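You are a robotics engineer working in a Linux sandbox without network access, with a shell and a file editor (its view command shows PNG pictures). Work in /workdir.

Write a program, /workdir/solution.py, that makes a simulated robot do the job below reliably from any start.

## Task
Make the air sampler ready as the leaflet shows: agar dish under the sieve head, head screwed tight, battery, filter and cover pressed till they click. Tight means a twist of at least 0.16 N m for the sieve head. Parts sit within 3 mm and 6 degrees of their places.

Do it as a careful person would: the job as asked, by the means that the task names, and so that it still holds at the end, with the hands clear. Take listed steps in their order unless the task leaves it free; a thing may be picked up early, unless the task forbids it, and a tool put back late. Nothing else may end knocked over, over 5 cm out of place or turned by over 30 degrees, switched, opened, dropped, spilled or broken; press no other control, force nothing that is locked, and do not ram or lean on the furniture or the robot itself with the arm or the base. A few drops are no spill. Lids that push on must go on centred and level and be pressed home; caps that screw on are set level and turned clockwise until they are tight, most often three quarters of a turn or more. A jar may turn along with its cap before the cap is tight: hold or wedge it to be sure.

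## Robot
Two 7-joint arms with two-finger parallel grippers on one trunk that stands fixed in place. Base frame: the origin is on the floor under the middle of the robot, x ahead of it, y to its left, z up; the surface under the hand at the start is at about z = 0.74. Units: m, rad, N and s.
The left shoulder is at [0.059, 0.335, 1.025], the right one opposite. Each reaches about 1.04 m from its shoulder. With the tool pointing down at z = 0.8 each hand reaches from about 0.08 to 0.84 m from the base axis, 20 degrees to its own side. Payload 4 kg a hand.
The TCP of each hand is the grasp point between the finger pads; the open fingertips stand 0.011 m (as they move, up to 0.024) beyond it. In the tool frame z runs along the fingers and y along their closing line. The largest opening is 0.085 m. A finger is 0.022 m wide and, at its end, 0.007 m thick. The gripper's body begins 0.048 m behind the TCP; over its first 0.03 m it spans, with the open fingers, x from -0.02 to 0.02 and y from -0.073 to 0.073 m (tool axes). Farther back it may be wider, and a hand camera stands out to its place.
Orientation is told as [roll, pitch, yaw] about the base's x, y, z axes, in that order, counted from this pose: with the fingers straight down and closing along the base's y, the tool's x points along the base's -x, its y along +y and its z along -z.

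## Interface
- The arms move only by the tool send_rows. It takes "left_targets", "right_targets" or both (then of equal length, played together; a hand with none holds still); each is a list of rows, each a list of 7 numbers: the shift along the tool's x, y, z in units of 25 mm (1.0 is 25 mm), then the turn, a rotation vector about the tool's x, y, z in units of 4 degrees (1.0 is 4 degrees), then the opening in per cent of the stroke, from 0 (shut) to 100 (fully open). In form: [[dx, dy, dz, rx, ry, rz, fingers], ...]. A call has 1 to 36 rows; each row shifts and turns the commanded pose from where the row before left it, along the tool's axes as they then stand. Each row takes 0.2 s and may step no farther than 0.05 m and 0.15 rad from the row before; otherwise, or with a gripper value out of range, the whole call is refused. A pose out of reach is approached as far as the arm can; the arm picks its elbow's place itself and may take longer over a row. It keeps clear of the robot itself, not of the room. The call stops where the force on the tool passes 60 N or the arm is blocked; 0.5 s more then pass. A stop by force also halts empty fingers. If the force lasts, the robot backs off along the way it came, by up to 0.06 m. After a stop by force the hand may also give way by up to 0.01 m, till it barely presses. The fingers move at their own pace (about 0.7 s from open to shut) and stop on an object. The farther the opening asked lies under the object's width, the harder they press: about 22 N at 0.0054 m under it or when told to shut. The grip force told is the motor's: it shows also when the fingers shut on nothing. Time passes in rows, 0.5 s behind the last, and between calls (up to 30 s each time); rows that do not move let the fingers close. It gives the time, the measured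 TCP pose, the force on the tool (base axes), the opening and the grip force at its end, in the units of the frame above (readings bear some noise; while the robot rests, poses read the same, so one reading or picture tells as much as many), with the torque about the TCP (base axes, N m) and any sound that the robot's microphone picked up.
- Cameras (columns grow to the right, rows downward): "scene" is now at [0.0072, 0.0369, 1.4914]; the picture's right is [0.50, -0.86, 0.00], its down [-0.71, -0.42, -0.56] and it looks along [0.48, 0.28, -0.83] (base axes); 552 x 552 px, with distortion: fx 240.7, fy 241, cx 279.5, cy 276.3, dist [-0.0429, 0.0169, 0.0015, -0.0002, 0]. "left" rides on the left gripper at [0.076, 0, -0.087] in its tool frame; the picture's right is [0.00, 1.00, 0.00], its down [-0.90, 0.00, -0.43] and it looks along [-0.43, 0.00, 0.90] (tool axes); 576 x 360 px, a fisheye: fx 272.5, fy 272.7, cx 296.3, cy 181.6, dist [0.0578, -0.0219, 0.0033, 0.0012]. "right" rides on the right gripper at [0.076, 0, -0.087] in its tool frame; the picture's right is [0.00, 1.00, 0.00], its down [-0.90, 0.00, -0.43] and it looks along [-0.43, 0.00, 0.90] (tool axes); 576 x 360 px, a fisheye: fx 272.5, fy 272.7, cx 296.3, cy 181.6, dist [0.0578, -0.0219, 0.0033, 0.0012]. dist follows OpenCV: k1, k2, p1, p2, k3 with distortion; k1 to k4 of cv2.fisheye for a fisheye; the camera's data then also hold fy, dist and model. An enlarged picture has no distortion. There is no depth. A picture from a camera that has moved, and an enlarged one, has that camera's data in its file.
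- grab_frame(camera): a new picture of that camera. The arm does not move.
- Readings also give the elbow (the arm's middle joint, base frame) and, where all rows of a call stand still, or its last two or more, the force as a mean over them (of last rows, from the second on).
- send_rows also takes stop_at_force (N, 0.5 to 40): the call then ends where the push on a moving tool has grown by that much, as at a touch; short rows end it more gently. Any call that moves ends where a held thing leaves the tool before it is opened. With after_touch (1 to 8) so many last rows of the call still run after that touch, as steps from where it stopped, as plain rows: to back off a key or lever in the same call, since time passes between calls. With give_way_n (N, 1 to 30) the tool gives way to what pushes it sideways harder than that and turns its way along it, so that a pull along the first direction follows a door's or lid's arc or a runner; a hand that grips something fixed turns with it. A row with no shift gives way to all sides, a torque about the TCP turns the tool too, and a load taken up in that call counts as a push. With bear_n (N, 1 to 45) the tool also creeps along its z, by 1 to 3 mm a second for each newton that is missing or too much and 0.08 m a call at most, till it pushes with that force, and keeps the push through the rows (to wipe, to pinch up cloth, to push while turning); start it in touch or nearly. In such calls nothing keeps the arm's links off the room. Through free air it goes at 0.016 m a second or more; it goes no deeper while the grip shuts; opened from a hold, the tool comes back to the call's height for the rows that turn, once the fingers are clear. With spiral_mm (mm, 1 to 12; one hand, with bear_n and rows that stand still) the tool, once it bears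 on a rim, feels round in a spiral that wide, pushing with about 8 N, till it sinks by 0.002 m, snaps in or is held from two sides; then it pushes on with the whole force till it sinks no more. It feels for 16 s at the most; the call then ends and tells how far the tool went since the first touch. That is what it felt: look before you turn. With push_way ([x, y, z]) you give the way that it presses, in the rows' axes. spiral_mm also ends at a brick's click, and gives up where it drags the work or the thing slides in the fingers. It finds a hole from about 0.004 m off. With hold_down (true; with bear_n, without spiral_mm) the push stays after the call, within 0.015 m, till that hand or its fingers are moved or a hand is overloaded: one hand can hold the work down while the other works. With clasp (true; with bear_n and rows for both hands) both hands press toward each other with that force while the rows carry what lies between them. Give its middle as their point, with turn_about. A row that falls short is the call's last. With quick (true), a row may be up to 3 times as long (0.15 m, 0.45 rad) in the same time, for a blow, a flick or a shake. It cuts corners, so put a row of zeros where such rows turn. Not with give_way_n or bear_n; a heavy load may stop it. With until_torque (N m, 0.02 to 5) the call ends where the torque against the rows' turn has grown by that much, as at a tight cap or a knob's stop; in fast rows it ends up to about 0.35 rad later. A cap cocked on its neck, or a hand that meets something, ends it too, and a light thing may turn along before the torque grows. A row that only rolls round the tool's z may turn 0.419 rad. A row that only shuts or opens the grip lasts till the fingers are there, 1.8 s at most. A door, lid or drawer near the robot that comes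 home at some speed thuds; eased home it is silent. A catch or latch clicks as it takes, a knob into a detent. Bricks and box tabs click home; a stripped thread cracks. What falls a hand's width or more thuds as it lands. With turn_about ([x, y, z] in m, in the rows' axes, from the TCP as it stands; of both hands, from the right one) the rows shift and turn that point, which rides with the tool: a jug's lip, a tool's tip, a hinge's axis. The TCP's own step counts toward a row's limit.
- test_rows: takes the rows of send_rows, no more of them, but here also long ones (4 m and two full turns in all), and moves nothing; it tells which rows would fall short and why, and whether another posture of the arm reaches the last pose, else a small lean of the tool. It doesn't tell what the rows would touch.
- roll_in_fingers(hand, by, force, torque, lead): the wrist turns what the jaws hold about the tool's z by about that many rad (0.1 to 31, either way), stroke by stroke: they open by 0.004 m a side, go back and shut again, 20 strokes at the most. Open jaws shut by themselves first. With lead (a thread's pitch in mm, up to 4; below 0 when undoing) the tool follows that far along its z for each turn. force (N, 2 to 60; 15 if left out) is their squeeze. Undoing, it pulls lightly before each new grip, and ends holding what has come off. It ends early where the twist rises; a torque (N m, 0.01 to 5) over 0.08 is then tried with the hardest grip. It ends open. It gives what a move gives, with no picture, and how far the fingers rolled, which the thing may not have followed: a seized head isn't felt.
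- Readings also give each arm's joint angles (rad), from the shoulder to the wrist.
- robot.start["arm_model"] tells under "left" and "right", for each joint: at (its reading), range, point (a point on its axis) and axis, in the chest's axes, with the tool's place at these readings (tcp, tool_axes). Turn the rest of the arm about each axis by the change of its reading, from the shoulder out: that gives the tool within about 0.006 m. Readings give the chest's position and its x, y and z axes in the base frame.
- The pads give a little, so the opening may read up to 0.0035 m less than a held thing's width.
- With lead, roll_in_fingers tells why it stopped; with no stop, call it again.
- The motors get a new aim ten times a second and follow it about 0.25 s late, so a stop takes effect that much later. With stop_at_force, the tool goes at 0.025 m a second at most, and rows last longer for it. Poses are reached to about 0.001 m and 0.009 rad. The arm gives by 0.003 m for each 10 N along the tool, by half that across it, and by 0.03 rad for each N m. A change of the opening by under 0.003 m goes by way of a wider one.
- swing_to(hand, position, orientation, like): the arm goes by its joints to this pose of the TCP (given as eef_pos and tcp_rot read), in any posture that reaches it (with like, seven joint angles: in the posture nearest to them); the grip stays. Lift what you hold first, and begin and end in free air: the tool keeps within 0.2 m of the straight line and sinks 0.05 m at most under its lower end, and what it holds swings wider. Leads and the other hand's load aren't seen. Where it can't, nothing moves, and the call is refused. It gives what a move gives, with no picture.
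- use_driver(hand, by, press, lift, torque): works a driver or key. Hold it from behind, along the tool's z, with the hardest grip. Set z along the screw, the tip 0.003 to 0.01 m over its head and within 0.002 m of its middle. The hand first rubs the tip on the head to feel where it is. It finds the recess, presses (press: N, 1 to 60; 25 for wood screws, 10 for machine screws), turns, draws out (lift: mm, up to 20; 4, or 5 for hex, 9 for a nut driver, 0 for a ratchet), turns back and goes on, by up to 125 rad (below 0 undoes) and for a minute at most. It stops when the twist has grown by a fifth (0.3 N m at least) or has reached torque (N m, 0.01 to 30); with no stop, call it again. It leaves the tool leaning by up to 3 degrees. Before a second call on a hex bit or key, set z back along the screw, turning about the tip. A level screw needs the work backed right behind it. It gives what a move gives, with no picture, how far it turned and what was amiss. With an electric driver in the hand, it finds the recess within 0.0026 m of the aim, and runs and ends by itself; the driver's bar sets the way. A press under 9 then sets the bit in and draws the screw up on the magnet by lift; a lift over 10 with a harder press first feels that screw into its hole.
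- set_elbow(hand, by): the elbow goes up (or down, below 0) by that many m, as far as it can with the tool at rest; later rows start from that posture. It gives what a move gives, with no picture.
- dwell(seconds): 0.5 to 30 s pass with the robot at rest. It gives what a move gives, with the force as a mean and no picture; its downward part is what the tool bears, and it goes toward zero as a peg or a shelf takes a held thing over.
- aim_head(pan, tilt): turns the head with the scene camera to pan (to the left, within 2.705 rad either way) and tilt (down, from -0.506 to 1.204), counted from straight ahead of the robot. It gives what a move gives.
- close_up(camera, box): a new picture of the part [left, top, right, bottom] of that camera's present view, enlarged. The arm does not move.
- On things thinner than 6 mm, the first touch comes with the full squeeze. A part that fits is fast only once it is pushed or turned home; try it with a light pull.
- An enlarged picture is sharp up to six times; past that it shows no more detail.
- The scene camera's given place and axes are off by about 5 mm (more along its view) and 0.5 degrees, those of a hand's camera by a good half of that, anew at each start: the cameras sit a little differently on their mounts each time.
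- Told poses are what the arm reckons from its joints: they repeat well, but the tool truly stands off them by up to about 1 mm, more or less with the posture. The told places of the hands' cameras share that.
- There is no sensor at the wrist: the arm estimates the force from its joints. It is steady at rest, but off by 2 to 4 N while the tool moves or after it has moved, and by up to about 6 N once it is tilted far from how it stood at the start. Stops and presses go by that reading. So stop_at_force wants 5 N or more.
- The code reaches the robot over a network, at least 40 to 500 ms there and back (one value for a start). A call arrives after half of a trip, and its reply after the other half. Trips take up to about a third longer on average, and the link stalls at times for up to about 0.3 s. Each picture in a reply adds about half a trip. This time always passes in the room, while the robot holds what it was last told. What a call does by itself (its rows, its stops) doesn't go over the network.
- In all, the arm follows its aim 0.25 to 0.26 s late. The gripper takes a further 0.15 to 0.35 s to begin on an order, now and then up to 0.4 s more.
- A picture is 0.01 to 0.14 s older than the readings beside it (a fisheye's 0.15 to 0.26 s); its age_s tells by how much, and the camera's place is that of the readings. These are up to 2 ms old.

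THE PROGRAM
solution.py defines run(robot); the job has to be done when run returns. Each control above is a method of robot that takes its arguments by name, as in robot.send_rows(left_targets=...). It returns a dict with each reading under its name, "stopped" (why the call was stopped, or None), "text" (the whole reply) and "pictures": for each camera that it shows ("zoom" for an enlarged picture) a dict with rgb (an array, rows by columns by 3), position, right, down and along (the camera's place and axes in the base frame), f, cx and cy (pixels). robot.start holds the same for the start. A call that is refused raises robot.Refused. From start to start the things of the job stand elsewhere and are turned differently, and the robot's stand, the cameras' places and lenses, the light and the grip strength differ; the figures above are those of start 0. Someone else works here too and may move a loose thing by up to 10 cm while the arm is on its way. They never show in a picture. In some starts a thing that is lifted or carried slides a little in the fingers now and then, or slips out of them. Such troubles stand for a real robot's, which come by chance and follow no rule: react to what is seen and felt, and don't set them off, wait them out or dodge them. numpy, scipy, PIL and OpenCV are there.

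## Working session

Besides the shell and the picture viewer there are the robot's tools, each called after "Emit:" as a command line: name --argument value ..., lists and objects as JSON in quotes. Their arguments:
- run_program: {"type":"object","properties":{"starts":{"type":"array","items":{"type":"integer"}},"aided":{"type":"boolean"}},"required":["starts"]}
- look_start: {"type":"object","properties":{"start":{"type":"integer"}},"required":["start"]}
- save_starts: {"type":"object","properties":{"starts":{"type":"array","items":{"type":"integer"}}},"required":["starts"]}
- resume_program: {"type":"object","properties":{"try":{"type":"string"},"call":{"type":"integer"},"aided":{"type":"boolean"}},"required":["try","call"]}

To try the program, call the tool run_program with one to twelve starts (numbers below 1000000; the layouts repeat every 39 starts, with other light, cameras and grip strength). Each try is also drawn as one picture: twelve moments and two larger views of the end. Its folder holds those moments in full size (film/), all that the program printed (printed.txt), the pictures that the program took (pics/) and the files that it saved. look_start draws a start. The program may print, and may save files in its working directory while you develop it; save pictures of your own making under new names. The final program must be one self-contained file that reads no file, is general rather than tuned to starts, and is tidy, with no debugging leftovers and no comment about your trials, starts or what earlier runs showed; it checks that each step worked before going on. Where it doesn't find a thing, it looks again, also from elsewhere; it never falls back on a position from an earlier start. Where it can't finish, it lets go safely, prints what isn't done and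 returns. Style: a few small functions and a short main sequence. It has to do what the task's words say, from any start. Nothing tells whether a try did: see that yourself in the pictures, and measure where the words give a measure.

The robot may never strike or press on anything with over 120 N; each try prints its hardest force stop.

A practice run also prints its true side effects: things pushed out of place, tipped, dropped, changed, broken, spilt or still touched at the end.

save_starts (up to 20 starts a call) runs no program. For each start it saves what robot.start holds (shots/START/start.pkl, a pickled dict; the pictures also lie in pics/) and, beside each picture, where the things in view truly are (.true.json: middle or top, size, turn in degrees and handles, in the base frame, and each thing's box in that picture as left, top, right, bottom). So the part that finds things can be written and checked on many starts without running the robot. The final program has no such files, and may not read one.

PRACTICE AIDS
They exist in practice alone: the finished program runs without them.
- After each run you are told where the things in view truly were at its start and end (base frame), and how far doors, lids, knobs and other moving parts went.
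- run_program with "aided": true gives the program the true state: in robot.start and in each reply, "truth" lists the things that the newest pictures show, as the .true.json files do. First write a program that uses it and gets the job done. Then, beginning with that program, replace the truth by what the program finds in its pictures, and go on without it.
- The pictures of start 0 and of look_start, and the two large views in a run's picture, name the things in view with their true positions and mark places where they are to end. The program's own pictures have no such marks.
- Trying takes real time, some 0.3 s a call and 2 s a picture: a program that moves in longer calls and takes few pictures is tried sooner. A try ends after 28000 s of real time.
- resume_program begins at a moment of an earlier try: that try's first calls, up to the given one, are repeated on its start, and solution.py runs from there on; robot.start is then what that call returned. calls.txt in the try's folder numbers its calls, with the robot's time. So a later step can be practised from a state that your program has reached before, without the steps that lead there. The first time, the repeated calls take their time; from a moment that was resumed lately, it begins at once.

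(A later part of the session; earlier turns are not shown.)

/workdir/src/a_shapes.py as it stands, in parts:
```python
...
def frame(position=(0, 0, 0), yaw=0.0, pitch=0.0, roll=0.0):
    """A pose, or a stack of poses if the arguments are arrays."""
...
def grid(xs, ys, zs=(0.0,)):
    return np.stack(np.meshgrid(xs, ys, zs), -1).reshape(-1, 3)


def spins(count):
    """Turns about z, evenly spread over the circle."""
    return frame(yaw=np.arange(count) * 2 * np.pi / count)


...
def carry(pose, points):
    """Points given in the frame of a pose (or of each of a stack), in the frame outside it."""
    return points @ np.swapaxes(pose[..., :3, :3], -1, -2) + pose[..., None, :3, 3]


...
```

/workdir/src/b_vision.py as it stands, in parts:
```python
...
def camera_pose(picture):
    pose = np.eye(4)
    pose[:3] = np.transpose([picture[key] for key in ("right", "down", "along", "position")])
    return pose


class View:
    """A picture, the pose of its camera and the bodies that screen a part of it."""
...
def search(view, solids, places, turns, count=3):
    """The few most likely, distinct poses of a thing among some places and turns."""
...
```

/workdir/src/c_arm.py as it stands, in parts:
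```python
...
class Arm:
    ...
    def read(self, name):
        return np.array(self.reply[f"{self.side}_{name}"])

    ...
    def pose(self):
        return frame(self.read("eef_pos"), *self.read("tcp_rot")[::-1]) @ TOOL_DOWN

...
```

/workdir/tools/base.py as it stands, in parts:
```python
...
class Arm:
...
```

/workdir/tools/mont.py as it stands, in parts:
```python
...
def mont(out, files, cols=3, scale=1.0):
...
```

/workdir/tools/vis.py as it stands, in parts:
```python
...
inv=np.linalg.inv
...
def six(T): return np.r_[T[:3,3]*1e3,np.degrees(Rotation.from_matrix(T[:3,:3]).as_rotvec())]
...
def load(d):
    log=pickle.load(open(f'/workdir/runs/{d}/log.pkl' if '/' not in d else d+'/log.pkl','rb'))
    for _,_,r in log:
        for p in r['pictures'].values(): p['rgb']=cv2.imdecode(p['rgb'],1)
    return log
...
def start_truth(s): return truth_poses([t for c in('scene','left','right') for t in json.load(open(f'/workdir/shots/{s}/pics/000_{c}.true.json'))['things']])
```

```bash
cd /workdir && cat src/b_vision.py src/c_arm.py
```

```text
# ------------------------------------------------------------------------------------- vision

def ramp(value, zero, one):
    return np.clip((value - zero) / (one - zero), 0, 1)


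def colour_maps(rgb):
    """How much each pixel has each colour, with cast and brightness judged by the blue table."""
    image = cv2.GaussianBlur(rgb, (0, 0), 0.8) + 8
    red, blue = (np.log(image[..., k] / image[..., 1]) for k in (0, 2))
    light = image.mean(2)
    table = (blue - red > 0.17) & (blue - red < 0.55) & (blue > 0.07) & (light > 90)
    if table.mean() > 0.02:
        red, blue = red - np.median(red[table]) - 0.15, blue - np.median(blue[table]) + 0.18
        light = light / np.median(light[table])
    else:
        light = light / 160
    plain = ramp(np.hypot(red, blue), 0.19, 0.11)
    maps = {
        "yellow": ramp(-blue, 0.3, 0.6) * ramp(np.abs(red - 0.15), 0.5, 0.3),
        "green": ramp(np.minimum(-red, -blue), 0.15, 0.3) * ramp(-red, 0.28, 0.45),
        "blue": ramp(blue - red, 0.62, 0.85) * ramp(blue, 0.2, 0.35),
        "red": ramp(red, 0.08, 0.25) * ramp(blue, -0.4, -0.2),
        "white": plain * ramp(light, 0.6, 0.85),
        "metal": plain * ramp(light, 0.3, 0.5),
        "dark": ramp(np.hypot(red, blue), 0.4, 0.25) * ramp(light, 0.95, 0.75),
        "black": ramp(light, 0.7, 0.5),
    }
    maps["table"] = ramp(np.hypot(red + 0.15, blue - 0.18), 0.18, 0.1) * ramp(light, 0.45, 0.6)
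    maps["not table"] = 1 - maps["table"]
    maps["rim"] = cv2.GaussianBlur(light, (0, 0), 1.0) / cv2.GaussianBlur(light, (0, 0), 2.5) - 1
    maps["holes"] = -maps["rim"]
    return maps


def camera_pose(picture):
    pose = np.eye(4)
    pose[:3] = np.transpose([picture[key] for key in ("right", "down", "along", "position")])
    return pose


class View:
    """A picture, the pose of its camera and the bodies that screen a part of it."""

    def __init__(self, picture, pose=None, screens=()):
        self.picture, self.screens = picture, list(screens)
        self.pose = camera_pose(picture) if pose is None else pose
        self.rgb = picture["rgb"].astype(np.float32)
        self.maps = colour_maps(self.rgb)

    def project(self, points):
        local = (points - self.pose[:3, 3]) @ self.pose[:3, :3]
        centre = np.array([self.picture["cx"], self.picture["cy"]]) - 0.5
        return local[..., :2] / local[..., 2:].clip(0.01) * self.picture["f"] + centre

    def holds(self, pixels):
        return ((pixels > 3) & (pixels < np.array(self.rgb.shape[1::-1]) - 4)).all(-1)

    def unhidden(self, points, bodies):
        rays = points + np.multiply.outer(np.geomspace(0.004, 0.8, 60), self.pose[:3, 3] - points)
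        return distance(bodies, rays).min(0) > -0.2 * MM


def sample(image, pixels):
    """Values of an image at rows of pixel positions."""
    return cv2.remap(image, pixels.astype(np.float32), None, cv2.INTER_LINEAR,
                     borderMode=cv2.BORDER_REPLICATE)


def outline(view, solid, pose):
    """Points on a solid's silhouette (in its thing's frame) and their outward picture normals."""
    corners = vertices(solid)
    pixels = view.project(carry(pose, corners))
    loop = cv2.convexHull(pixels.astype(np.float32), returnPoints=False)[:, 0]
    start, end = loop, np.roll(loop, -1)
    sides = pixels[end] - pixels[start]
    lengths = np.linalg.norm(sides, axis=1) + 1e-9
    ends = np.cumsum(lengths)
    along = np.arange(0.5, ends[-1], max(3, ends[-1] / 250))
    k = np.searchsorted(ends, along)
    back = ((ends[k] - along) / lengths[k])[:, None]
    normals = np.c_[sides[k, 1], -sides[k, 0]] / lengths[k, None]
    return corners[start[k]] * back + corners[end[k]] * (1 - back), normals


def find_edges(view, colour, pixels, normals, span):
    """Along each normal, the nearby edge at which the colour ends, and how distinct it is."""
    steps = np.arange(-span - 3, span + 3.25, 0.5)
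    lines = pixels[:, None] + steps[:, None] * normals[:, None]
    across = normals[:, None, ::-1] * [1, -1]
    profile = sum(sample(view.rgb, lines + k * across) for k in (-1, 0, 1)) / 3
    slope = np.linalg.norm(np.roll(profile, -2, 1) - np.roll(profile, 2, 1), axis=2)
    share = sample(view.maps[colour], lines)
    gate = np.roll(share, 4, 1) * (1 - np.roll(share, -4, 1))
    if colour == "metal":
        gate = 0.7
    elif colour in ("rim", "holes"):
        gate, slope = 1.0, 300 * share.clip(0)
    peak = (slope >= np.roll(slope, 1, 1)) & (slope > np.roll(slope, -1, 1)) & (np.abs(steps) <= span)
    merit = peak * gate * ramp(slope, 6, 40)
    rows, k = np.arange(len(pixels)), (merit * np.sqrt(slope) / (1 + (steps / span) ** 2)).argmax(1)
    before, at, after = (slope[rows, k + i] for i in (-1, 0, 1))
    offset = steps[k] + 0.25 * ((after - before) / (2 * at - before - after + 1e-6)).clip(-1, 1)
    return pixels + offset[:, None] * normals, merit[rows, k]


def match_outline(view, solids, pose, span):
    """Visible outline points of a thing, with their normals, matched pixels and weights."""
    matches = [(np.zeros((0, 3)), np.zeros((0, 2)), np.zeros((0, 2)), np.zeros(0))]
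    for solid in solids:
        if solid.colour not in view.maps:
            continue
        points, normals = outline(view, solid, pose)
        pixels = view.project(carry(pose, points))
        in_front = view.screens + [([other for other in solids if other != solid], pose)]
        seen = view.holds(pixels) & view.unhidden(carry(pose, points), in_front)
        if seen.any():
            points, normals, pixels = points[seen], normals[seen], pixels[seen]
            matches.append((points, normals, *find_edges(view, solid.colour, pixels, normals, span)))
    return [np.concatenate(column) for column in zip(*matches)]


def fit(view, solids, guess, slack, spans=(16, 10, 6, 4, 2.5, 2.5)):
    """Moves a thing till its outline lies on the picture's edges.

    slack is how unsure the guess is along and about its own x, y and z.
    Gives the pose and the share of the visible outline that an edge bears out.
    """
    def moved(change):
        x, y, z, roll, pitch, yaw = np.moveaxis(change * slack, -1, 0)
        return guess @ frame(np.stack([x, y, z], -1), yaw, pitch, roll)

    change = np.zeros(6)
    for span in spans:
        points, normals, found, merit = match_outline(view, solids, moved(change), span)
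        if len(points) < 12:
            return guess, 0.0
        for _ in range(4):
            trials = moved(change + np.vstack([np.zeros(6), 0.01 * np.eye(6)]))
            errors = ((view.project(carry(trials, points)) - found) * normals).sum(-1)
            error, slopes = errors[0], (errors[1:] - errors[0]) / 0.01
            weighted = slopes * merit / (1 + (error / (0.2 * span)) ** 2) / span ** 2
            change = change - np.linalg.solve(weighted @ slopes.T + np.eye(6), weighted @ error + change)
    return moved(change), np.mean((merit > 0.1) & (np.abs(error) < 1.2))


def colour_score(view, solids, turn, places):
    """For a thing turned so at each place: how well it has its colours, and lacks them round about."""
    def share(colour, points):
        pixels = view.project(places[:, None] + carry(turn, points))
        return cv2.remap(view.maps[colour], pixels.astype(np.float32), None, cv2.INTER_LINEAR).mean(1)

    middle, shares = shifted(turn, places.mean(0)), []
    for solid in solids:
        if solid.colour in (None, "rim", "holes"):
            continue
        spread = np.linspace(-0.92, 0.92, 7)
        points = grid(solid.x + solid.half_x * spread, solid.y + solid.half_y * spread, [solid.low, solid.high])
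        points = points[distance_to(solid, points) < 1e-6]
        points = points[view.unhidden(carry(middle, points), [([s for s in solids if s != solid], middle)])]
        if len(points) > 3:
            shares.append(share(solid.colour, points))
    main = solids[0]
    margin = 5 * MM + 0.06 * main.half_x
    halo = grid(*(np.linspace(-1, 1, 21) * (half + margin) for half in (main.half_x, main.half_y)), [main.high])
    halo = halo[np.abs(distance_to(main, halo) - margin) < 0.3 * margin]
    return sum(shares) / max(len(shares), 1) - 0.7 * share(main.colour, halo)


def search(view, solids, places, turns, count=3):
    """The few most likely, distinct poses of a thing among some places and turns."""
    main, found = solids[0], []
    for turn in turns:
        probes = carry(turn, grid([-0.4 * main.half_x, 0.4 * main.half_x],
                                  [-0.7 * main.half_y, 0.7 * main.half_y], [main.high]))
        pixels = view.project(places[:, None] + probes)
        likely = places[(sample(view.maps[main.colour], pixels) * view.holds(pixels)).mean(1) > 0.3]
        if len(likely):
            scores = colour_score(view, solids, turn, likely)
            found += [(scores[k], shifted(turn, likely[k])) for k in np.argsort(-scores)[:40]]
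    best = []
    for score, pose in sorted(found, key=lambda entry: -entry[0]):
        if score < 0.35 or len(best) == count:
            break
        if all(gap(pose, other) > 0.015 or np.abs(pose - other).max() > 0.6 for _, other in best):
            best.append((score, pose))
    return best


# --------------------------------------------------------------------------------------- arms

class Trouble(Exception):
    """A step did not come out as it should."""


STROKE = 0.085
WIDE, NEAR = (180, 0), (125, 25)    # parts of a hand camera's view: half size and drop, in pixels


class Arm:
    """One arm with its gripper and camera."""

    def __init__(self, robot, side):
        self.robot, self.side, self.reply = robot, side, robot.start
        model = robot.start["arm_model"][side]
        points = np.array(model["point"] + [model["tcp"]]) + robot.start["chest position"]
        self.shoulder = np.r_[points[0, :2], points[1, 2]]
        self.links = np.linalg.norm(np.diff(points[1::2], axis=0), axis=1)
        self.sense = -np.sign(model["axis"][0][2])
        self.aim = self.pose
        self.jaws = STROKE
        self.mount = inv(self.pose) @ camera_pose(robot.start["pictures"][side])
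        self.load = None        # the name of the held part
        self.grip = None        # its pose in the tool frame
        self.heard = ""

    def read(self, name):
        return np.array(self.reply[f"{self.side}_{name}"])

    @property
    def pose(self):
        return frame(self.read("eef_pos"), *self.read("tcp_rot")[::-1]) @ TOOL_DOWN

    def joints_for(self, poses):
        """Joint angles that reach the poses with the elbow up."""
        upper, fore, hand = self.links
        x, y, z = np.moveaxis(poses[..., :3, 3] - hand * poses[..., :3, 2] - self.shoulder, -1, 0)
        bearing = np.arctan2(y, x)
        elbow = np.arccos(np.clip((x * x + y * y + z * z - upper ** 2 - fore ** 2) / (2 * upper * fore), -1, 1))
        lift = np.arctan2(np.hypot(x, y), z) - np.arctan2(fore * np.sin(elbow), upper + fore * np.cos(elbow))
        wrist = inv(frame(yaw=bearing, pitch=lift + elbow)) @ poses
        twist = np.arctan2(wrist[..., 1, 2], wrist[..., 0, 2])
        bend = np.arccos(wrist[..., 2, 2].clip(-1, 1))
        roll = np.arctan2(-wrist[..., 2, 1], wrist[..., 2, 0])
        return np.stack([-self.sense * bearing, lift, 0 * lift, elbow, self.sense * twist, bend,
                         self.sense * roll], -1)

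    def strain(self, poses):
        """0 for a comfortable posture, 1 or more for one too near the ends of the joints."""
        elbow, twist, bend, roll = np.moveaxis(np.abs(self.joints_for(poses))[..., 3:], -1, 0)
        return np.max([(1.0 - elbow) / 0.55, (elbow - 2.25) / 0.2, (twist - 1.2) / 1.2, (bend - 1.75) / 0.2,
                       (0.45 - bend) / 0.3, (roll - 2.1) / 0.7], axis=0).clip(0)

    def take_in(self, reply):
        self.reply = reply
        self.heard += " " + str(reply.get("heard", ""))

    def follow(self, poses, **options):
        """Sends the tool through the poses, a row each. Gives why it stopped, if it did."""
        for first in range(0, len(poses), 36):
            rows = []
            for pose in poses[first:first + 36]:
                step, self.aim = inv(self.aim) @ pose, pose
                turn = Rotation.from_matrix(step[:3, :3]).as_rotvec(degrees=True)
                rows.append(np.r_[step[:3, 3] / 0.025, turn / 4, 100 * self.jaws / STROKE].tolist())
            self.take_in(self.robot.send_rows(**{f"{self.side}_targets": rows}, **options))
            fell_short = "out of reach" in self.reply["text"]
            if self.reply["stopped"] or fell_short or "bear_n" in options:
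                self.aim = self.pose
            if fell_short:
                raise Trouble(f"the {self.side} arm fell short of its aim")
            if self.reply["stopped"]:
                return self.reply["stopped"]
        return None

    def move(self, goal, **options):
        """A straight move that has to arrive."""
        stopped = self.follow(line(self.aim, goal), **options)
        if stopped:
            raise Trouble(stopped)

    def swing(self, goal, like):
        self.take_in(self.robot.swing_to(hand=self.side, position=goal[:3, 3].tolist(), like=like.tolist(),
                                         orientation=angles_of(goal @ TOOL_DOWN)[::-1].tolist()))
        self.aim = self.pose if self.reply["stopped"] else goal
        if self.reply["stopped"]:
            raise Trouble(self.reply["stopped"])

    def set_jaws(self, opening):
        self.jaws = min(opening, STROKE)
        self.follow([self.aim])

    def look(self, part_of_view):
        half, drop = part_of_view
        lens = self.robot.start["pictures"][self.side]
        column, row = round(lens["cx"]), lens["rgb"].shape[0] // 2 + drop
        box = [column - half, row - half, column + half, row + half]
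        picture = self.robot.close_up(camera=self.side, box=box)["pictures"]["zoom"]
        return View(picture, self.pose @ self.mount, [(finger_solids(self.read("opening")), self.pose)])

    def calibrate(self):
        """Finds how the camera truly sits on the hand, from the open finger pads in its picture."""
        view = self.look(NEAR)
        view.screens = []
        slack = np.array([0.003] * 3 + [0.006] * 3)
        pose, support = max((fit(view, OPEN_PADS, self.pose @ frame(offset), slack)
                             for offset in grid(*[[-0.003, 0, 0.003]] * 3)), key=lambda result: result[1])
        if support < 0.45:
            raise Trouble(f"the {self.side} camera does not show the finger pads clearly")
        self.mount = inv(pose) @ view.pose


def line(start, goal, laps=0, step=0.03):
    """Poses a row apart from start to goal; laps adds whole turns to the shortest turn of the yaw."""
    first, last = angles_of(start @ TOOL_DOWN), angles_of(goal @ TOOL_DOWN)
    turn = (last - first + np.pi) % (2 * np.pi) - np.pi + [2 * np.pi * laps, 0, 0]
    count = int(max(gap(start, goal) / step, np.abs(turn).sum() / 0.14)) + 1
    share = np.linspace(0, 1, count + 1)[1:, None]
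    places = start[:3, 3] + share * (goal - start)[:3, 3]
    return frame(places, *(first + share * turn).T) @ TOOL_DOWN
```

```bash
cd /workdir && cat tools/vis.py tools/t_table.py tools/dev_log.py tools/mont.py tools/base.py
```

```text
import glob, pickle, sys, json
for f in sorted(glob.glob('/workdir/src/[a-z]_*.py')): exec(compile(open(f).read(),f,'exec'))
from mont import mont
np.set_printoptions(precision=2,suppress=True,linewidth=170)
inv=np.linalg.inv
def toolpose(r,side='left'):
    ro,pi,ya=r[side+'_tcp_rot']; return frame(r[side+'_eef_pos'],ya,pi,ro)@TOOL_DOWN
def six(T): return np.r_[T[:3,3]*1e3,np.degrees(Rotation.from_matrix(T[:3,:3]).as_rotvec())]
def draw(view,bodies,scale=2,crop=True,size=None):
    im=cv2.resize(view.picture['rgb'][...,::-1],None,fx=scale,fy=scale,interpolation=cv2.INTER_CUBIC); allp=[]
    for solids,pose in bodies:
        pts,n,found,merit=match_outline(view,solids,pose,2.5); px=view.project(carry(pose,pts)); allp.append(px)
        e=((px-found)*n).sum(1)
        for p,m,k in zip(px,merit,e):
            cv2.circle(im,tuple(np.round(((p+.5)*scale-.5)*8).astype(int)),8,(0,255,0) if m>.1 and abs(k)<.6 else (0,200,255) if m>.1 else (0,0,255),-1,cv2.LINE_AA,3)
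    allp=np.vstack(allp) if allp else []
    if crop and len(allp):
        lo=((allp.min(0)-12)*scale).clip(0).astype(int); hi=((allp.max(0)+12)*scale).astype(int); im=im[lo[1]:hi[1],lo[0]:hi[0]]
    if size: k=size/max(im.shape); im=cv2.resize(im,None,fx=k,fy=k,interpolation=cv2.INTER_AREA if k<1 else cv2.INTER_CUBIC)
    return im
def load(d):
    log=pickle.load(open(f'/workdir/runs/{d}/log.pkl' if '/' not in d else d+'/log.pkl','rb'))
    for _,_,r in log:
        for p in r['pictures'].values(): p['rgb']=cv2.imdecode(p['rgb'],1)
    return log
NAMES={'air sampler':'sampler','agar dish':'dish','battery pack':'battery','exhaust filter':'filter','sieve head':'head','dust cover':'cover','leaflet':'leaflet'}
def truth_poses(tr): return {NAMES[t['name']]:frame([*t['centre'][:2],t['foot_top_z'][0]],np.radians(t['yaw'])) for t in tr if t['name'] in NAMES}
def start_truth(s): return truth_poses([t for c in('scene','left','right') for t in json.load(open(f'/workdir/shots/{s}/pics/000_{c}.true.json'))['things']])
from vis import *
import time
for s in range(20):
    st=pickle.load(open(f'/workdir/shots/{s}/start.pkl','rb')); t0=time.time()
    v=View(st['pictures']['scene'])
    r=search(v,SHAPES['table'],grid(np.arange(0.1,1.1,.02),np.arange(-.9,.9,.02),[TABLE_Z]),spins(72)[36:],2)
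    P,q=fit(v,SHAPES['table'],r[0][1],np.array([.03,.03,1e-4,1e-4,1e-4,.1]))
    T=start_truth(s)
    print(s,[(round(float(a),2),six(b)[[0,1,5]]) for a,b in r],six(P)[[0,1,5]],round(q,2),six(inv(P)@T['leaflet'])[[0,1,5]] if 'leaflet' in T else '',round(time.time()-t0,1))


import pickle as _pk, time as _time, builtins as _b
class _Spy:
    def __init__(s,robot): s._r=robot; s.start=robot.start; s.Refused=robot.Refused; s.log=[('start',{},s._slim(robot.start))]; s.n=0; s.truth={}; s.last=robot.start
    def _slim(s,r): return {k:v for k,v in r.items() if k!='text'}
    def __getattr__(s,name):
        f=getattr(s._r,name)
        def call(**k):
            s.n+=1; r=f(**k); s.log.append((name,k,s._slim(r)))
            if 'time' in r: s.last=r
            return r
        return call
    def save(s):
        for _,_,r in s.log:
            r['pictures']={c:dict(p,rgb=cv2.imencode('.png',p['rgb'])[1]) for c,p in r.get('pictures',{}).items()}
        _pk.dump(s.log,open('log.pkl','wb'))
_run=run
def run(robot):
    global _spy
    _spy=_Spy(robot)
    try: _run(_spy)
    finally: _spy.save()
import sys, cv2, numpy as np
def mont(out, files, cols=3, scale=1.0):
    ims=[cv2.imread(f) if isinstance(f,str) else f for f in files]
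    ims=[cv2.resize(i,None,fx=scale,fy=scale,interpolation=cv2.INTER_CUBIC if scale>1 else cv2.INTER_AREA) for i in ims]
    h=max(i.shape[0] for i in ims); w=max(i.shape[1] for i in ims)
    rows=(len(ims)+cols-1)//cols
    M=np.zeros((rows*h,cols*w,3),np.uint8)
    for k,i in enumerate(ims):
        r,c=divmod(k,cols); M[r*h:r*h+i.shape[0],c*w:c*w+i.shape[1]]=i
        if isinstance(files[k],str): cv2.putText(M,files[k][-32:],(c*w+3,r*h+12),0,0.4,(255,0,255),1)
    cv2.imwrite(out,M)
if __name__=='__main__':
    mont(sys.argv[1], sys.argv[4:], int(sys.argv[2]), float(sys.argv[3]))
import numpy as np, pickle, time
from scipy.spatial.transform import Rotation as Rot
R0=np.diag([-1.,1,-1])
def rpy(r,p,y): return Rot.from_euler('xyz',[r,p,y]).as_matrix()@R0
class Arm:
    def __init__(s,robot,side):
        s.r=robot; s.side=side; s.last=robot.start; s.grip=100
    def pose(s):
        return np.array(s.last[s.side+'_eef_pos']), rpy(*s.last[s.side+'_tcp_rot'])
    def rows(s,p,R,step=0.03,turn=0.14):
        p0,Ra=s.pose(); rv=Rot.from_matrix(Ra.T@R).as_rotvec()
        n=max(1,int(np.ceil(max(np.linalg.norm(p-p0)/step,np.linalg.norm(rv)/turn))))
        out=[]
        for i in range(n):
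            Ri=Ra@Rot.from_rotvec(rv*i/n).as_matrix()
            out.append([*map(float,Ri.T@(p-p0)/n/0.025),*map(float,np.degrees(rv)/n/4),s.grip])
        return out
    def send(s,rows,**k):
        s.last=s.r.send_rows(**{s.side+'_targets':rows},**k); return s.last
    def go(s,p,R=None,step=0.03,**k):
        p=np.array(p,float)
        if R is None: R=s.pose()[1]
        r=s.send(s.rows(p,R,step),**k); q,Q=s.pose()
        print('go',p.round(4),'err mm',((q-p)*1e3).round(1),'rot',Rot.from_matrix(R.T@Q).as_rotvec().round(3),'F',r[s.side+'_force'],r['stopped'],list(r.get('pictures',{})),'t',r['time'])
        return r
    def fingers(s,g):
        s.grip=g; return s.send([[0,0,0,0,0,0,g]])
def tip(w): return 0.0105+(np.sqrt(57.15**2-(w*500-5)**2)-43.1)/1e3
def brief(tag,r,side='left'):
    g=lambda k:r.get(side+'_'+k)
    ex={k[:25]:v for k,v in r.items() if not k.startswith(('left_','right_','chest','head','left joints','right joints','stopped in')) and k not in('text','truth','pictures','time') and v is not None}
    print(tag,r['time'],g('eef_pos'),g('tcp_rot'),'F',g('force'),'M',g('moment'),g('opening'),g('grip_force'),str(ex).replace('; the commanded pose is now the measured one',''))
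def ik(side,p,R):
    sg=1 if side=='left' else -1
    W=np.array(p)-.3095*R[:,2]-[.06,.33*sg,1.025]; a,b=.4208,.3143
    az=np.arctan2(W[1],W[0]); r=np.hypot(*W[:2])
    q4=np.arccos((W@W-a*a-b*b)/(2*a*b)); q2=np.arctan2(r,W[2])-np.arctan2(b*np.sin(q4),a+b*np.cos(q4))
    F=Rot.from_euler('ZY',[az,q2+q4]).as_matrix()
    q5,q6,q7=Rot.from_matrix(F.T@R@np.diag([-1,-1,1])).as_euler('ZYZ')
    return [float(x) for x in (-sg*az,q2,0,q4,sg*q5,q6,sg*q7)]
def swing(A,p,R):
    q=ik(A.side,p,R)
    A.last=r=A.r.swing_to(hand=A.side,position=list(map(float,p)),orientation=list(map(float,Rot.from_matrix(R@R0).as_euler('xyz'))),like=q)
    print('swing',np.round(q,2),r[A.side+'_joint angles'],'err',((A.pose()[0]-p)*1e3).round(1),Rot.from_matrix(R.T@A.pose()[1]).as_rotvec().round(3),r['time'],r['stopped'])
Z=np.array([0,0,1.])
```

```bash
cd /workdir && python3 tools/mont.py tmp/all.png 4 0.7 $(for i in 0 1 3 4 8 9 10 11 18 19 5 13; do echo shots/$i/pics/000_scene.png; done); python3 - <<'E'
import pickle
st=pickle.load(open('/workdir/shots/0/start.pkl','rb'))
for k,v in st.items():
    if k not in('pictures',): print(k, str(v)[:900])
for c,p in st['pictures'].items(): print(c,{k:(v if k!='rgb' else v.shape) for k,v in p.items()})
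E
cat shots/0/pics/000_scene.true.json | head -80
```

```text
stopped None
text time: 0.0
left_eef_pos: [0.4514, 0.6022, 1.0734]
left_tcp_rot: [0.0, 0.0, 0.0]
left_force: [0.0, 0.0, 0.0]
left_moment: [0.0, 0.0, 0.0]
left_opening: 0.0853
left_grip_force: 0.0
left_joint angles: [-0.271, 0.422, 0.55, 1.281, -0.216, 1.497, -2.347]
left_elbow: [0.2268, 0.383, 1.4069]
right_eef_pos: [0.3766, 0.0127, 1.0257]
right_tcp_rot: [0.0, -0.002, 0.0]
right_force: [0.0, 0.0, 0.0]
right_moment: [0.0, 0.0, 0.0]
right_opening: 0.0853
right_grip_force: 0.1
right_joint angles: [0.812, 0.394, -0.017, 1.428, 0.009, 1.319, 2.313]
right_elbow: [0.175, -0.216, 1.413]
chest position: [-0.0001, 0.0, 1.0249]
chest axes: [[1.0, 0.0004, 0.0], [-0.0004, 1.0, 0.0], [0.0, 0.0, 1.0]]
head pan, tilt: [0.529, 0.976]
time 0.0
left_eef_pos [0.4514, 0.6022, 1.0734]
left_tcp_rot [0.0, 0.0, 0.0]
left_force [0.0, 0.0, 0.0]
left_moment [0.0, 0.0, 0.0]
left_opening 0.0853
left_grip_force 0.0
left_joint angles [-0.271, 0.422, 0.55, 1.281, -0.216, 1.497, -2.347]
left_elbow [0.2268, 0.383, 1.4069]
right_eef_pos [0.3766, 0.0127, 1.0257]
right_tcp_rot [0.0, -0.002, 0.0]
right_force [0.0, 0.0, 0.0]
right_moment [0.0, 0.0, 0.0]
right_opening 0.0853
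right_grip_force 0.1
right_joint angles [0.812, 0.394, -0.017, 1.428, 0.009, 1.319, 2.313]
right_elbow [0.175, -0.216, 1.413]
chest position [-0.0001, 0.0, 1.0249]
chest axes [[1.0, 0.0004, 0.0], [-0.0004, 1.0, 0.0], [0.0, 0.0, 1.0]]
head pan, tilt [0.529, 0.976]
arm_model {'left': {'at': [-0.26983, 0.42202, 0.54908, 1.28037, -0.21642, 1.49662, -2.34694], 'range': [[-3.05433, 3.05433], [-2.19911, 2.19911], [-3.05433, 3.05433], [0.03491, 2.53073], [-3.05433, 3.05433], [-2.04204, 2.04204], [-3.05433, 3.05433]], 'point': [[0.06, 0.33, -0.1284], [0.0586, 0.3352, 0.0], [0.1399, 0.3643, 0.1919], [0.2273, 0.3828, 0.3825], [0.3773, 0.5268, 0.3658], [0.4514, 0.6021, 0.358], [0.4516, 0.602, 0.1906]], 'axis': [[0.0, 0.0, -1.0], [-0.2666, 0.9638, 0.0], [0.3948, 0.1092, 0.9123], [-0.6863, 0.6952, 0.2138], [0.6983, 0.712, -0.0735], [-0.714, 0.7002, -0.0004], [0.0007, 0.0001, -1.0]], 'slides': [False, False, False, False, False, False, False], 'tcp': [0.4517, 0.602, 0.0485], 'tool_axes': [[-1.0, -0.0005, -0.0007], [-0.0005, 1.0, 0.0001], [0.0007, 0.0001, -1.0]]}, 'right': {'at': [0.81123, 0.39444, -0.0171, 1.42716, 0.00803, 1.31912, 2.31204], 'range': [[-3.05433, 3.05433
scene {'position': array([0.0072, 0.0369, 1.4914]), 'right': array([ 0.5044, -0.8635,  0.    ]), 'down': array([-0.7146, -0.4174, -0.5614]), 'along': array([ 0.4847,  0.2831, -0.8276]), 'f': 240.7, 'cx': 279.5, 'cy': 276.3, 'fy': 241.0, 'dist': array([-0.0429,  0.0169,  0.0015, -0.0002,  0.    ]), 'model': 'radial', 'age_s': 0.108, 'rgb': (552, 552, 3)}
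right {'position': array([0.2995, 0.0128, 1.1114]), 'right': array([ 4.e-04,  1.e+00, -9.e-04]), 'down': array([9.016e-01, 1.000e-04, 4.325e-01]), 'along': array([ 0.4325, -0.001 , -0.9016]), 'f': 272.5, 'cx': 296.3, 'cy': 181.6, 'fy': 272.7, 'dist': array([ 0.0578, -0.0219,  0.0033,  0.0012]), 'model': 'fisheye', 'age_s': 0.193, 'rgb': (360, 576, 3)}
left {'position': array([0.3749, 0.6016, 1.1603]), 'right': array([-7.0e-04,  1.0e+00, -1.1e-03]), 'down': array([0.9019, 0.001 , 0.4319]), 'along': array([ 4.319e-01, -7.000e-04, -9.019e-01]), 'f': 272.5, 'cx': 296.3, 'cy': 181.6, 'fy': 272.7, 'dist': array([ 0.0578, -0.0219,  0.0033,  0.0012]), 'model': 'fisheye', 'age_s': 0.222, 'rgb': (360, 576, 3)}
{"time_s": 0.0, "things": [{"name": "air sampler", "centre": [0.442, 0.315, 0.772], "size": [0.2, 0.096, 0.065], "yaw": -66.0, "tilt": 0, "foot_top_z": [0.74, 0.805], "box": [244, 253, 302, 284]}, {"name": "agar dish", "centre": [0.307, 0.207, 0.747], "size": [0.038, 0.038, 0.015], "yaw": 32.0, "tilt": 0, "foot_top_z": [0.74, 0.755], "box": [275, 306, 286, 319]}, {"name": "battery pack", "centre": [0.495, 0.627, 0.765], "size": [0.022, 0.044, 0.051], "yaw": -16.0, "tilt": 0, "foot_top_z": [0.74, 0.791], "box": [210, 221, 222, 237]}, {"name": "exhaust filter", "centre": [0.335, 0.548, 0.764], "size": [0.032, 0.032, 0.049], "yaw": 86.0, "tilt": 0, "foot_top_z": [0.74, 0.789], "box": [200, 255, 211, 269]}, {"name": "sieve head", "centre": [0.306, 0.315, 0.756], "size": [0.055, 0.055, 0.032], "yaw": 169.0, "tilt": 0, "foot_top_z": [0.74, 0.772], "box": [245, 289, 262, 306]}, {"name": "dust cover", "centre": [0.405, 0.125, 0.753], "size": [0.062, 0.062, 0.027], "yaw": 119.0, "tilt": 0, "foot_top_z": [0.74, 0.767], "box": [306, 293, 325, 311]}, {"name": "leaflet", "centre": [0.616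, 0.342, 0.887], "size": [0.42, 0.121, 0.295], "yaw": -90.0, "tilt": 0, "foot_top_z": [0.74, 1.035], "box": [240, 156, 359, 271]}]}
```

View /workdir/tmp/all.png

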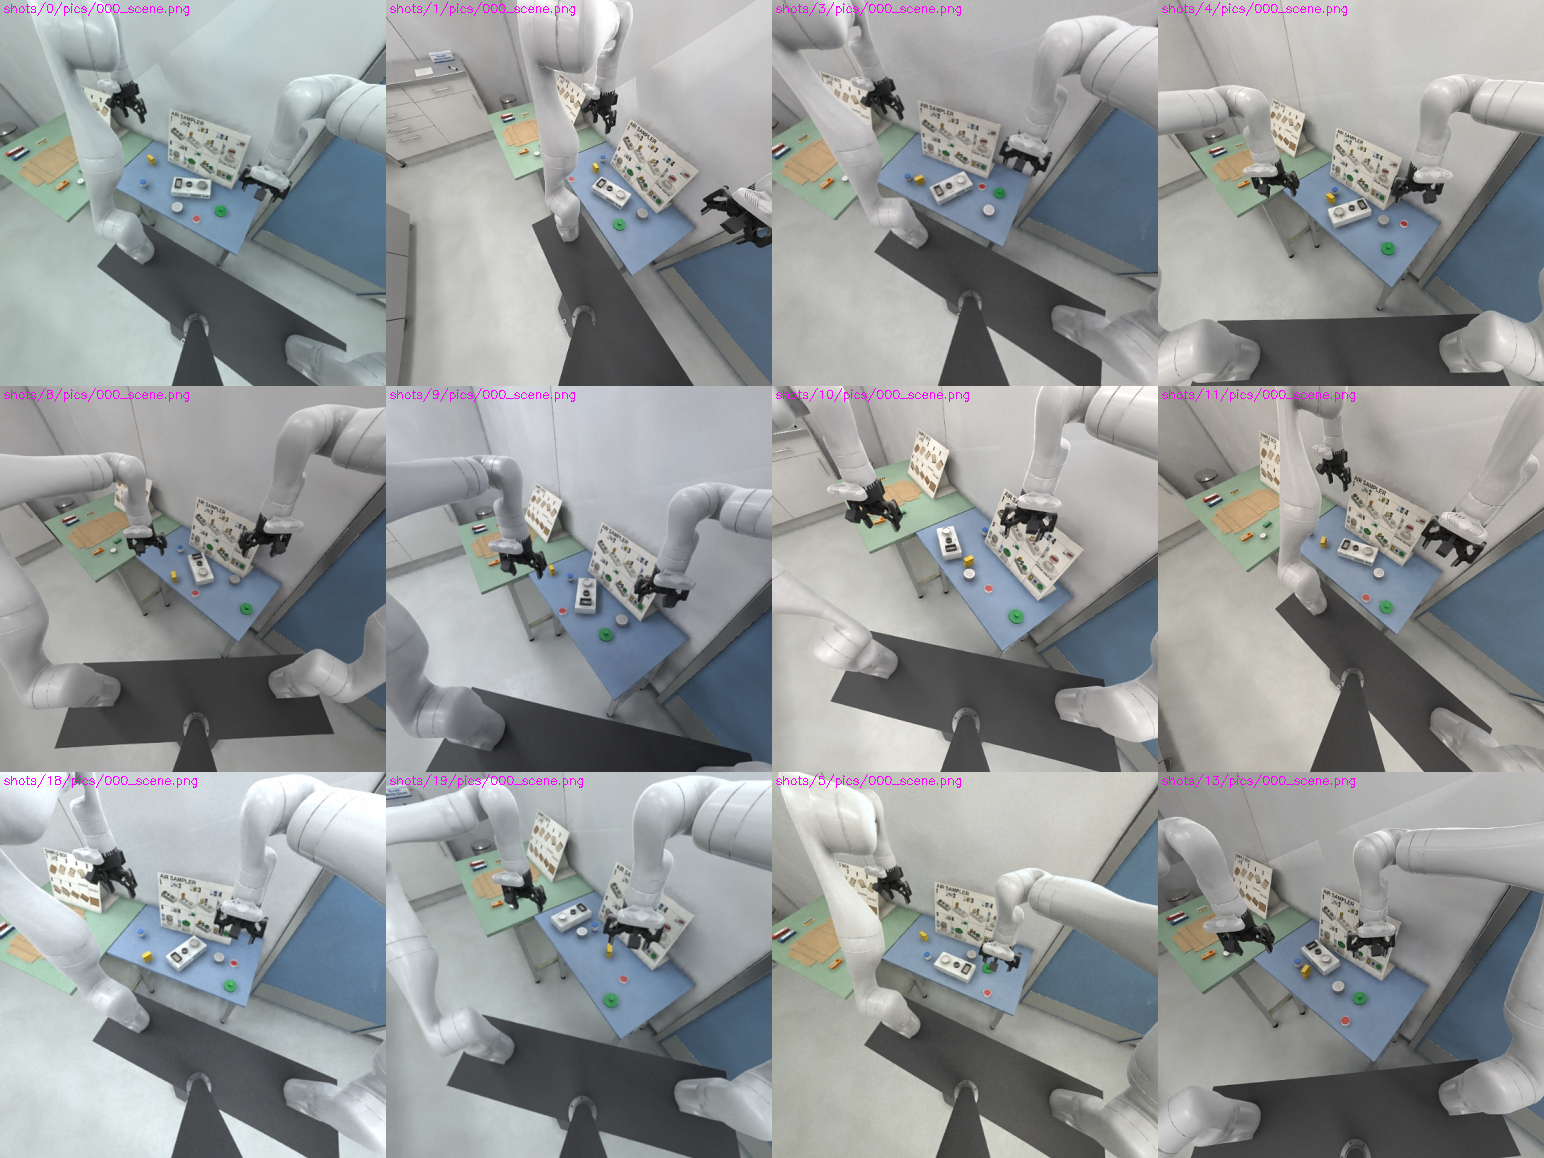

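```bash
cd /workdir/tools && cat > t_table.py <<'E'
from vis import *
import time
out={}
for s in range(20):
    st=pickle.load(open(f'/workdir/shots/{s}/start.pkl','rb')); t0=time.time()
    v=View(st['pictures']['scene'])
    gaze=v.pose[:3,3]+v.pose[:3,2]*(TABLE_Z-v.pose[2,3])/v.pose[2,2]
    r=search(v,SHAPES['table'],gaze+grid(*[np.arange(-.3,.31,.02)]*2),spins(72)[36:],2)
    P,q=fit(v,SHAPES['table'],r[0][1],np.array([.03,.03,1e-4,1e-4,1e-4,.1]))
    T=start_truth(s); T['table']=P; out[s]=T
    info=[]
    for side in('left','right'):
        class R: start=st
        a=Arm(R,side); d=a.pose[:3,3]-a.shoulder
        info+= [np.array([np.hypot(*d[:2]),np.degrees(np.arctan2(d[1],d[0])),a.pose[2,3],.2125-(inv(P)@a.pose)[1,3],.2125-(inv(P)@frame(a.shoulder))[1,3]]), a.read('joint angles')[[2,6]]]
    print(s,six(P)[[0,1,5]].round(),round(q,2),six(inv(P)@frame(gaze))[:2].round(),*info,len(T))
pickle.dump(out,open('layouts.pkl','wb'))
E
python3 t_table.py; python3 - <<'E'
import pickle
l=pickle.load(open('/workdir/runs/004_start0/log.pkl','rb'))
for e in l[:4]: print(e[0]['rgb'].shape,e[0]['f'],e[0]['cx'],e[0]['cy'])
E
ls /workdir/runs/001_start0/pics
```

```text
0 [472. 367. -90.] 0.59 [ 73. -25.] [ 0.48 34.81  1.07  0.23  0.62] [ 0.55 -2.35] [ 0.47 47.26  1.03  0.31  0.63] [-0.02  2.31] 8
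1 [423. 418. -90.] 0.53 [ -80. -184.] [ 0.37 36.27  1.1   0.28  0.58] [ 0.38 -2.45] [ 0.47 47.25  1.11  0.26  0.57] [0.06 2.33] 8
2 [455. 361. -91.] 0.67 [-50. -20.] [ 0.48 34.82  1.05  0.22  0.61] [ 0.51 -2.35] [ 0.56 45.68  1.03  0.21  0.6 ] [0.06 2.37] 8
3 [413. 353. -90.] 0.74 [126. -47.] [ 0.45 39.87  1.05  0.22  0.57] [ 0.24 -2.37] [ 0.49 50.03  1.06  0.25  0.57] [0.12 2.31] 8
4 [ 697.  -28. -136.] 0.7 [-63.  52.] [  0.44 -11.85   1.04   0.55   0.91] [-0.86  2.62] [ 0.38 19.93  1.08  0.29  0.44] [-1.03  2.53] 7
5 [506. 313. -90.] 0.71 [ 84. -54.] [ 0.49 30.91  1.04  0.24  0.66] [ 0.52 -2.41] [ 0.5  52.08  0.98  0.35  0.65] [-0.01  2.23] 8
6 [ 640.  -61. -135.] 0.66 [ 62. -60.] [  0.44 -28.58   1.07   0.48   0.9 ] [-0.52  2.49] [ 0.48 -1.    1.    0.08  0.43] [ 0.98 -2.71] 8
7 [ 646. -137. -135.] 0.61 [ 67. 111.] [  0.48 -18.77   1.03   0.53   0.96] [-0.71  2.54] [0.4  6.29 1.1  0.24 0.49] [-1.25  2.61] 8
8 [ 649.  -70. -135.] 0.62 [ 25. -89.] [  0.49 -19.86   1.01   0.47   0.91] [-0.61  2.55] [ 0.36 17.23  1.1   0.28  0.44] [-1.3   2.51] 8
9 [ 656.   73. -135.] 0.67 [-169.   22.] [ 0.4  -5.13  1.07  0.51  0.82] [-0.38  2.97] [ 0.43 27.57  1.04  0.22  0.35] [-0.73  2.41] 8
10 [ 617.   40. -136.] 0.76 [  44. -139.] [0.35 5.   1.09 0.59 0.81] [1.31 2.5 ] [ 0.47 33.21  1.09  0.25  0.34] [-0.3   2.47] 8
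11 [411. 362. -90.] 0.5 [  64. -138.] [ 0.49 30.07  1.02  0.14  0.56] [ 0.65 -2.36] [ 0.49 49.89  1.09  0.25  0.57] [-0.01  2.27] 8
12 [447. 318. -91.] 0.58 [ 63. -32.] [ 0.5  28.23  1.02  0.16  0.6 ] [ 0.56 -2.43] [ 0.51 52.32  0.98  0.29  0.59] [0.   2.23] 8
13 [ 619.   28. -136.] 0.63 [49. 85.] [ 0.42 -8.84  1.06  0.48  0.82] [-1.53  2.31] [ 0.45 30.97  1.03  0.24  0.35] [-0.56  2.41] 8
14 [399. 317. -91.] 0.55 [-46. -23.] [ 0.4  35.93  1.06  0.23  0.55] [ 0.42 -2.41] [ 0.48 48.85  1.1   0.23  0.54] [-0.01  2.29] 8
15 [ 651.  -70. -135.] 0.6 [200. -32.] [  0.46 -31.71   1.08   0.47   0.91] [-0.32  2.49] [ 0.37 18.64  1.1   0.29  0.45] [-0.73  2.68] 8
16 [ 654.  -74. -135.] 0.63 [ 53. -92.] [  0.5  -22.51   1.02   0.45   0.92] [-0.61  2.5 ] [ 0.47 -3.79  1.02  0.1   0.45] [ 1.15 -2.59] 8
17 [ 614.  -25. -135.] 0.69 [-15. -84.] [  0.38 -20.74   1.08   0.51   0.85] [-0.65  2.64] [ 0.46 14.86  1.05  0.16  0.39] [-0.9   2.54] 8
18 [522. 307. -89.] 0.76 [  97. -101.] [ 0.37 26.12  1.11  0.34  0.67] [ 0.65 -2.58] [ 0.5  51.08  1.08  0.36  0.68] [0.04 2.27] 8
19 [ 617.   32. -136.] 0.71 [  37. -158.] [ 0.44 -0.21  1.02  0.5   0.81] [-1.62  2.35] [ 0.43 43.12  1.07  0.33  0.34] [-0.12  2.36] 8
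(576, 576, 3) 710.2 288.8 354.2
(576, 576, 3) 696.4 288.6 171.6
(576, 576, 3) 696.4 288.6 171.6
(576, 576, 3) 346.4 288.5 313.3
000_left.json
000_left.png
000_right.json
000_right.png
000_scene.json
000_scene.png
001_zoom.json
001_zoom.png
002_zoom.json
002_zoom.png
003_zoom.json
003_zoom.png
004_zoom.json
004_zoom.png
005_zoom.json
005_zoom.png
006_zoom.json
006_zoom.png
007_zoom.json
007_zoom.png
008_zoom.json
008_zoom.png
009_zoom.json
009_zoom.png
```

```bash
cd /workdir/tools && cat > t_wall.py <<'E'
from vis import *
L=pickle.load(open('layouts.pkl','rb')); ims=[]
for s in (9,4,18,10):
    st=pickle.load(open(f'/workdir/shots/{s}/start.pkl','rb')); p=st['pictures']['scene']; C=camera_pose(p)
    im=cv2.resize(p['rgb'][...,::-1],None,fx=1.5,fy=1.5,interpolation=cv2.INTER_CUBIC)
    K=np.array([[p['f'],0,p['cx']],[0,p['fy'],p['cy']],[0,0,1]])
    def ln(pts,c):
        q=cv2.projectPoints(carry(inv(C)@L[s]['table'],pts),np.zeros(3),np.zeros(3),K,p['dist'])[0][:,0]*1.5
        cv2.polylines(im,[q.astype(np.int32)],False,c,1)
    for d,c in((0,(0,0,255)),(.1,(0,255,0))): ln(grid(np.linspace(0,1.3,20),[.2125+d],[-.74]),c)
    ln(grid(np.linspace(-1.2,.39,20),[.2125],[0]),(255,0,255))
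    for x in(-.45,-.6,-.8): ln(grid([x],np.linspace(-.3,.2125,5),[0]),(255,0,255))
    ims.append(im)
mont('/workdir/tmp/a.png',ims,2)
E
python3 t_wall.py
```

```text
(no output)
```

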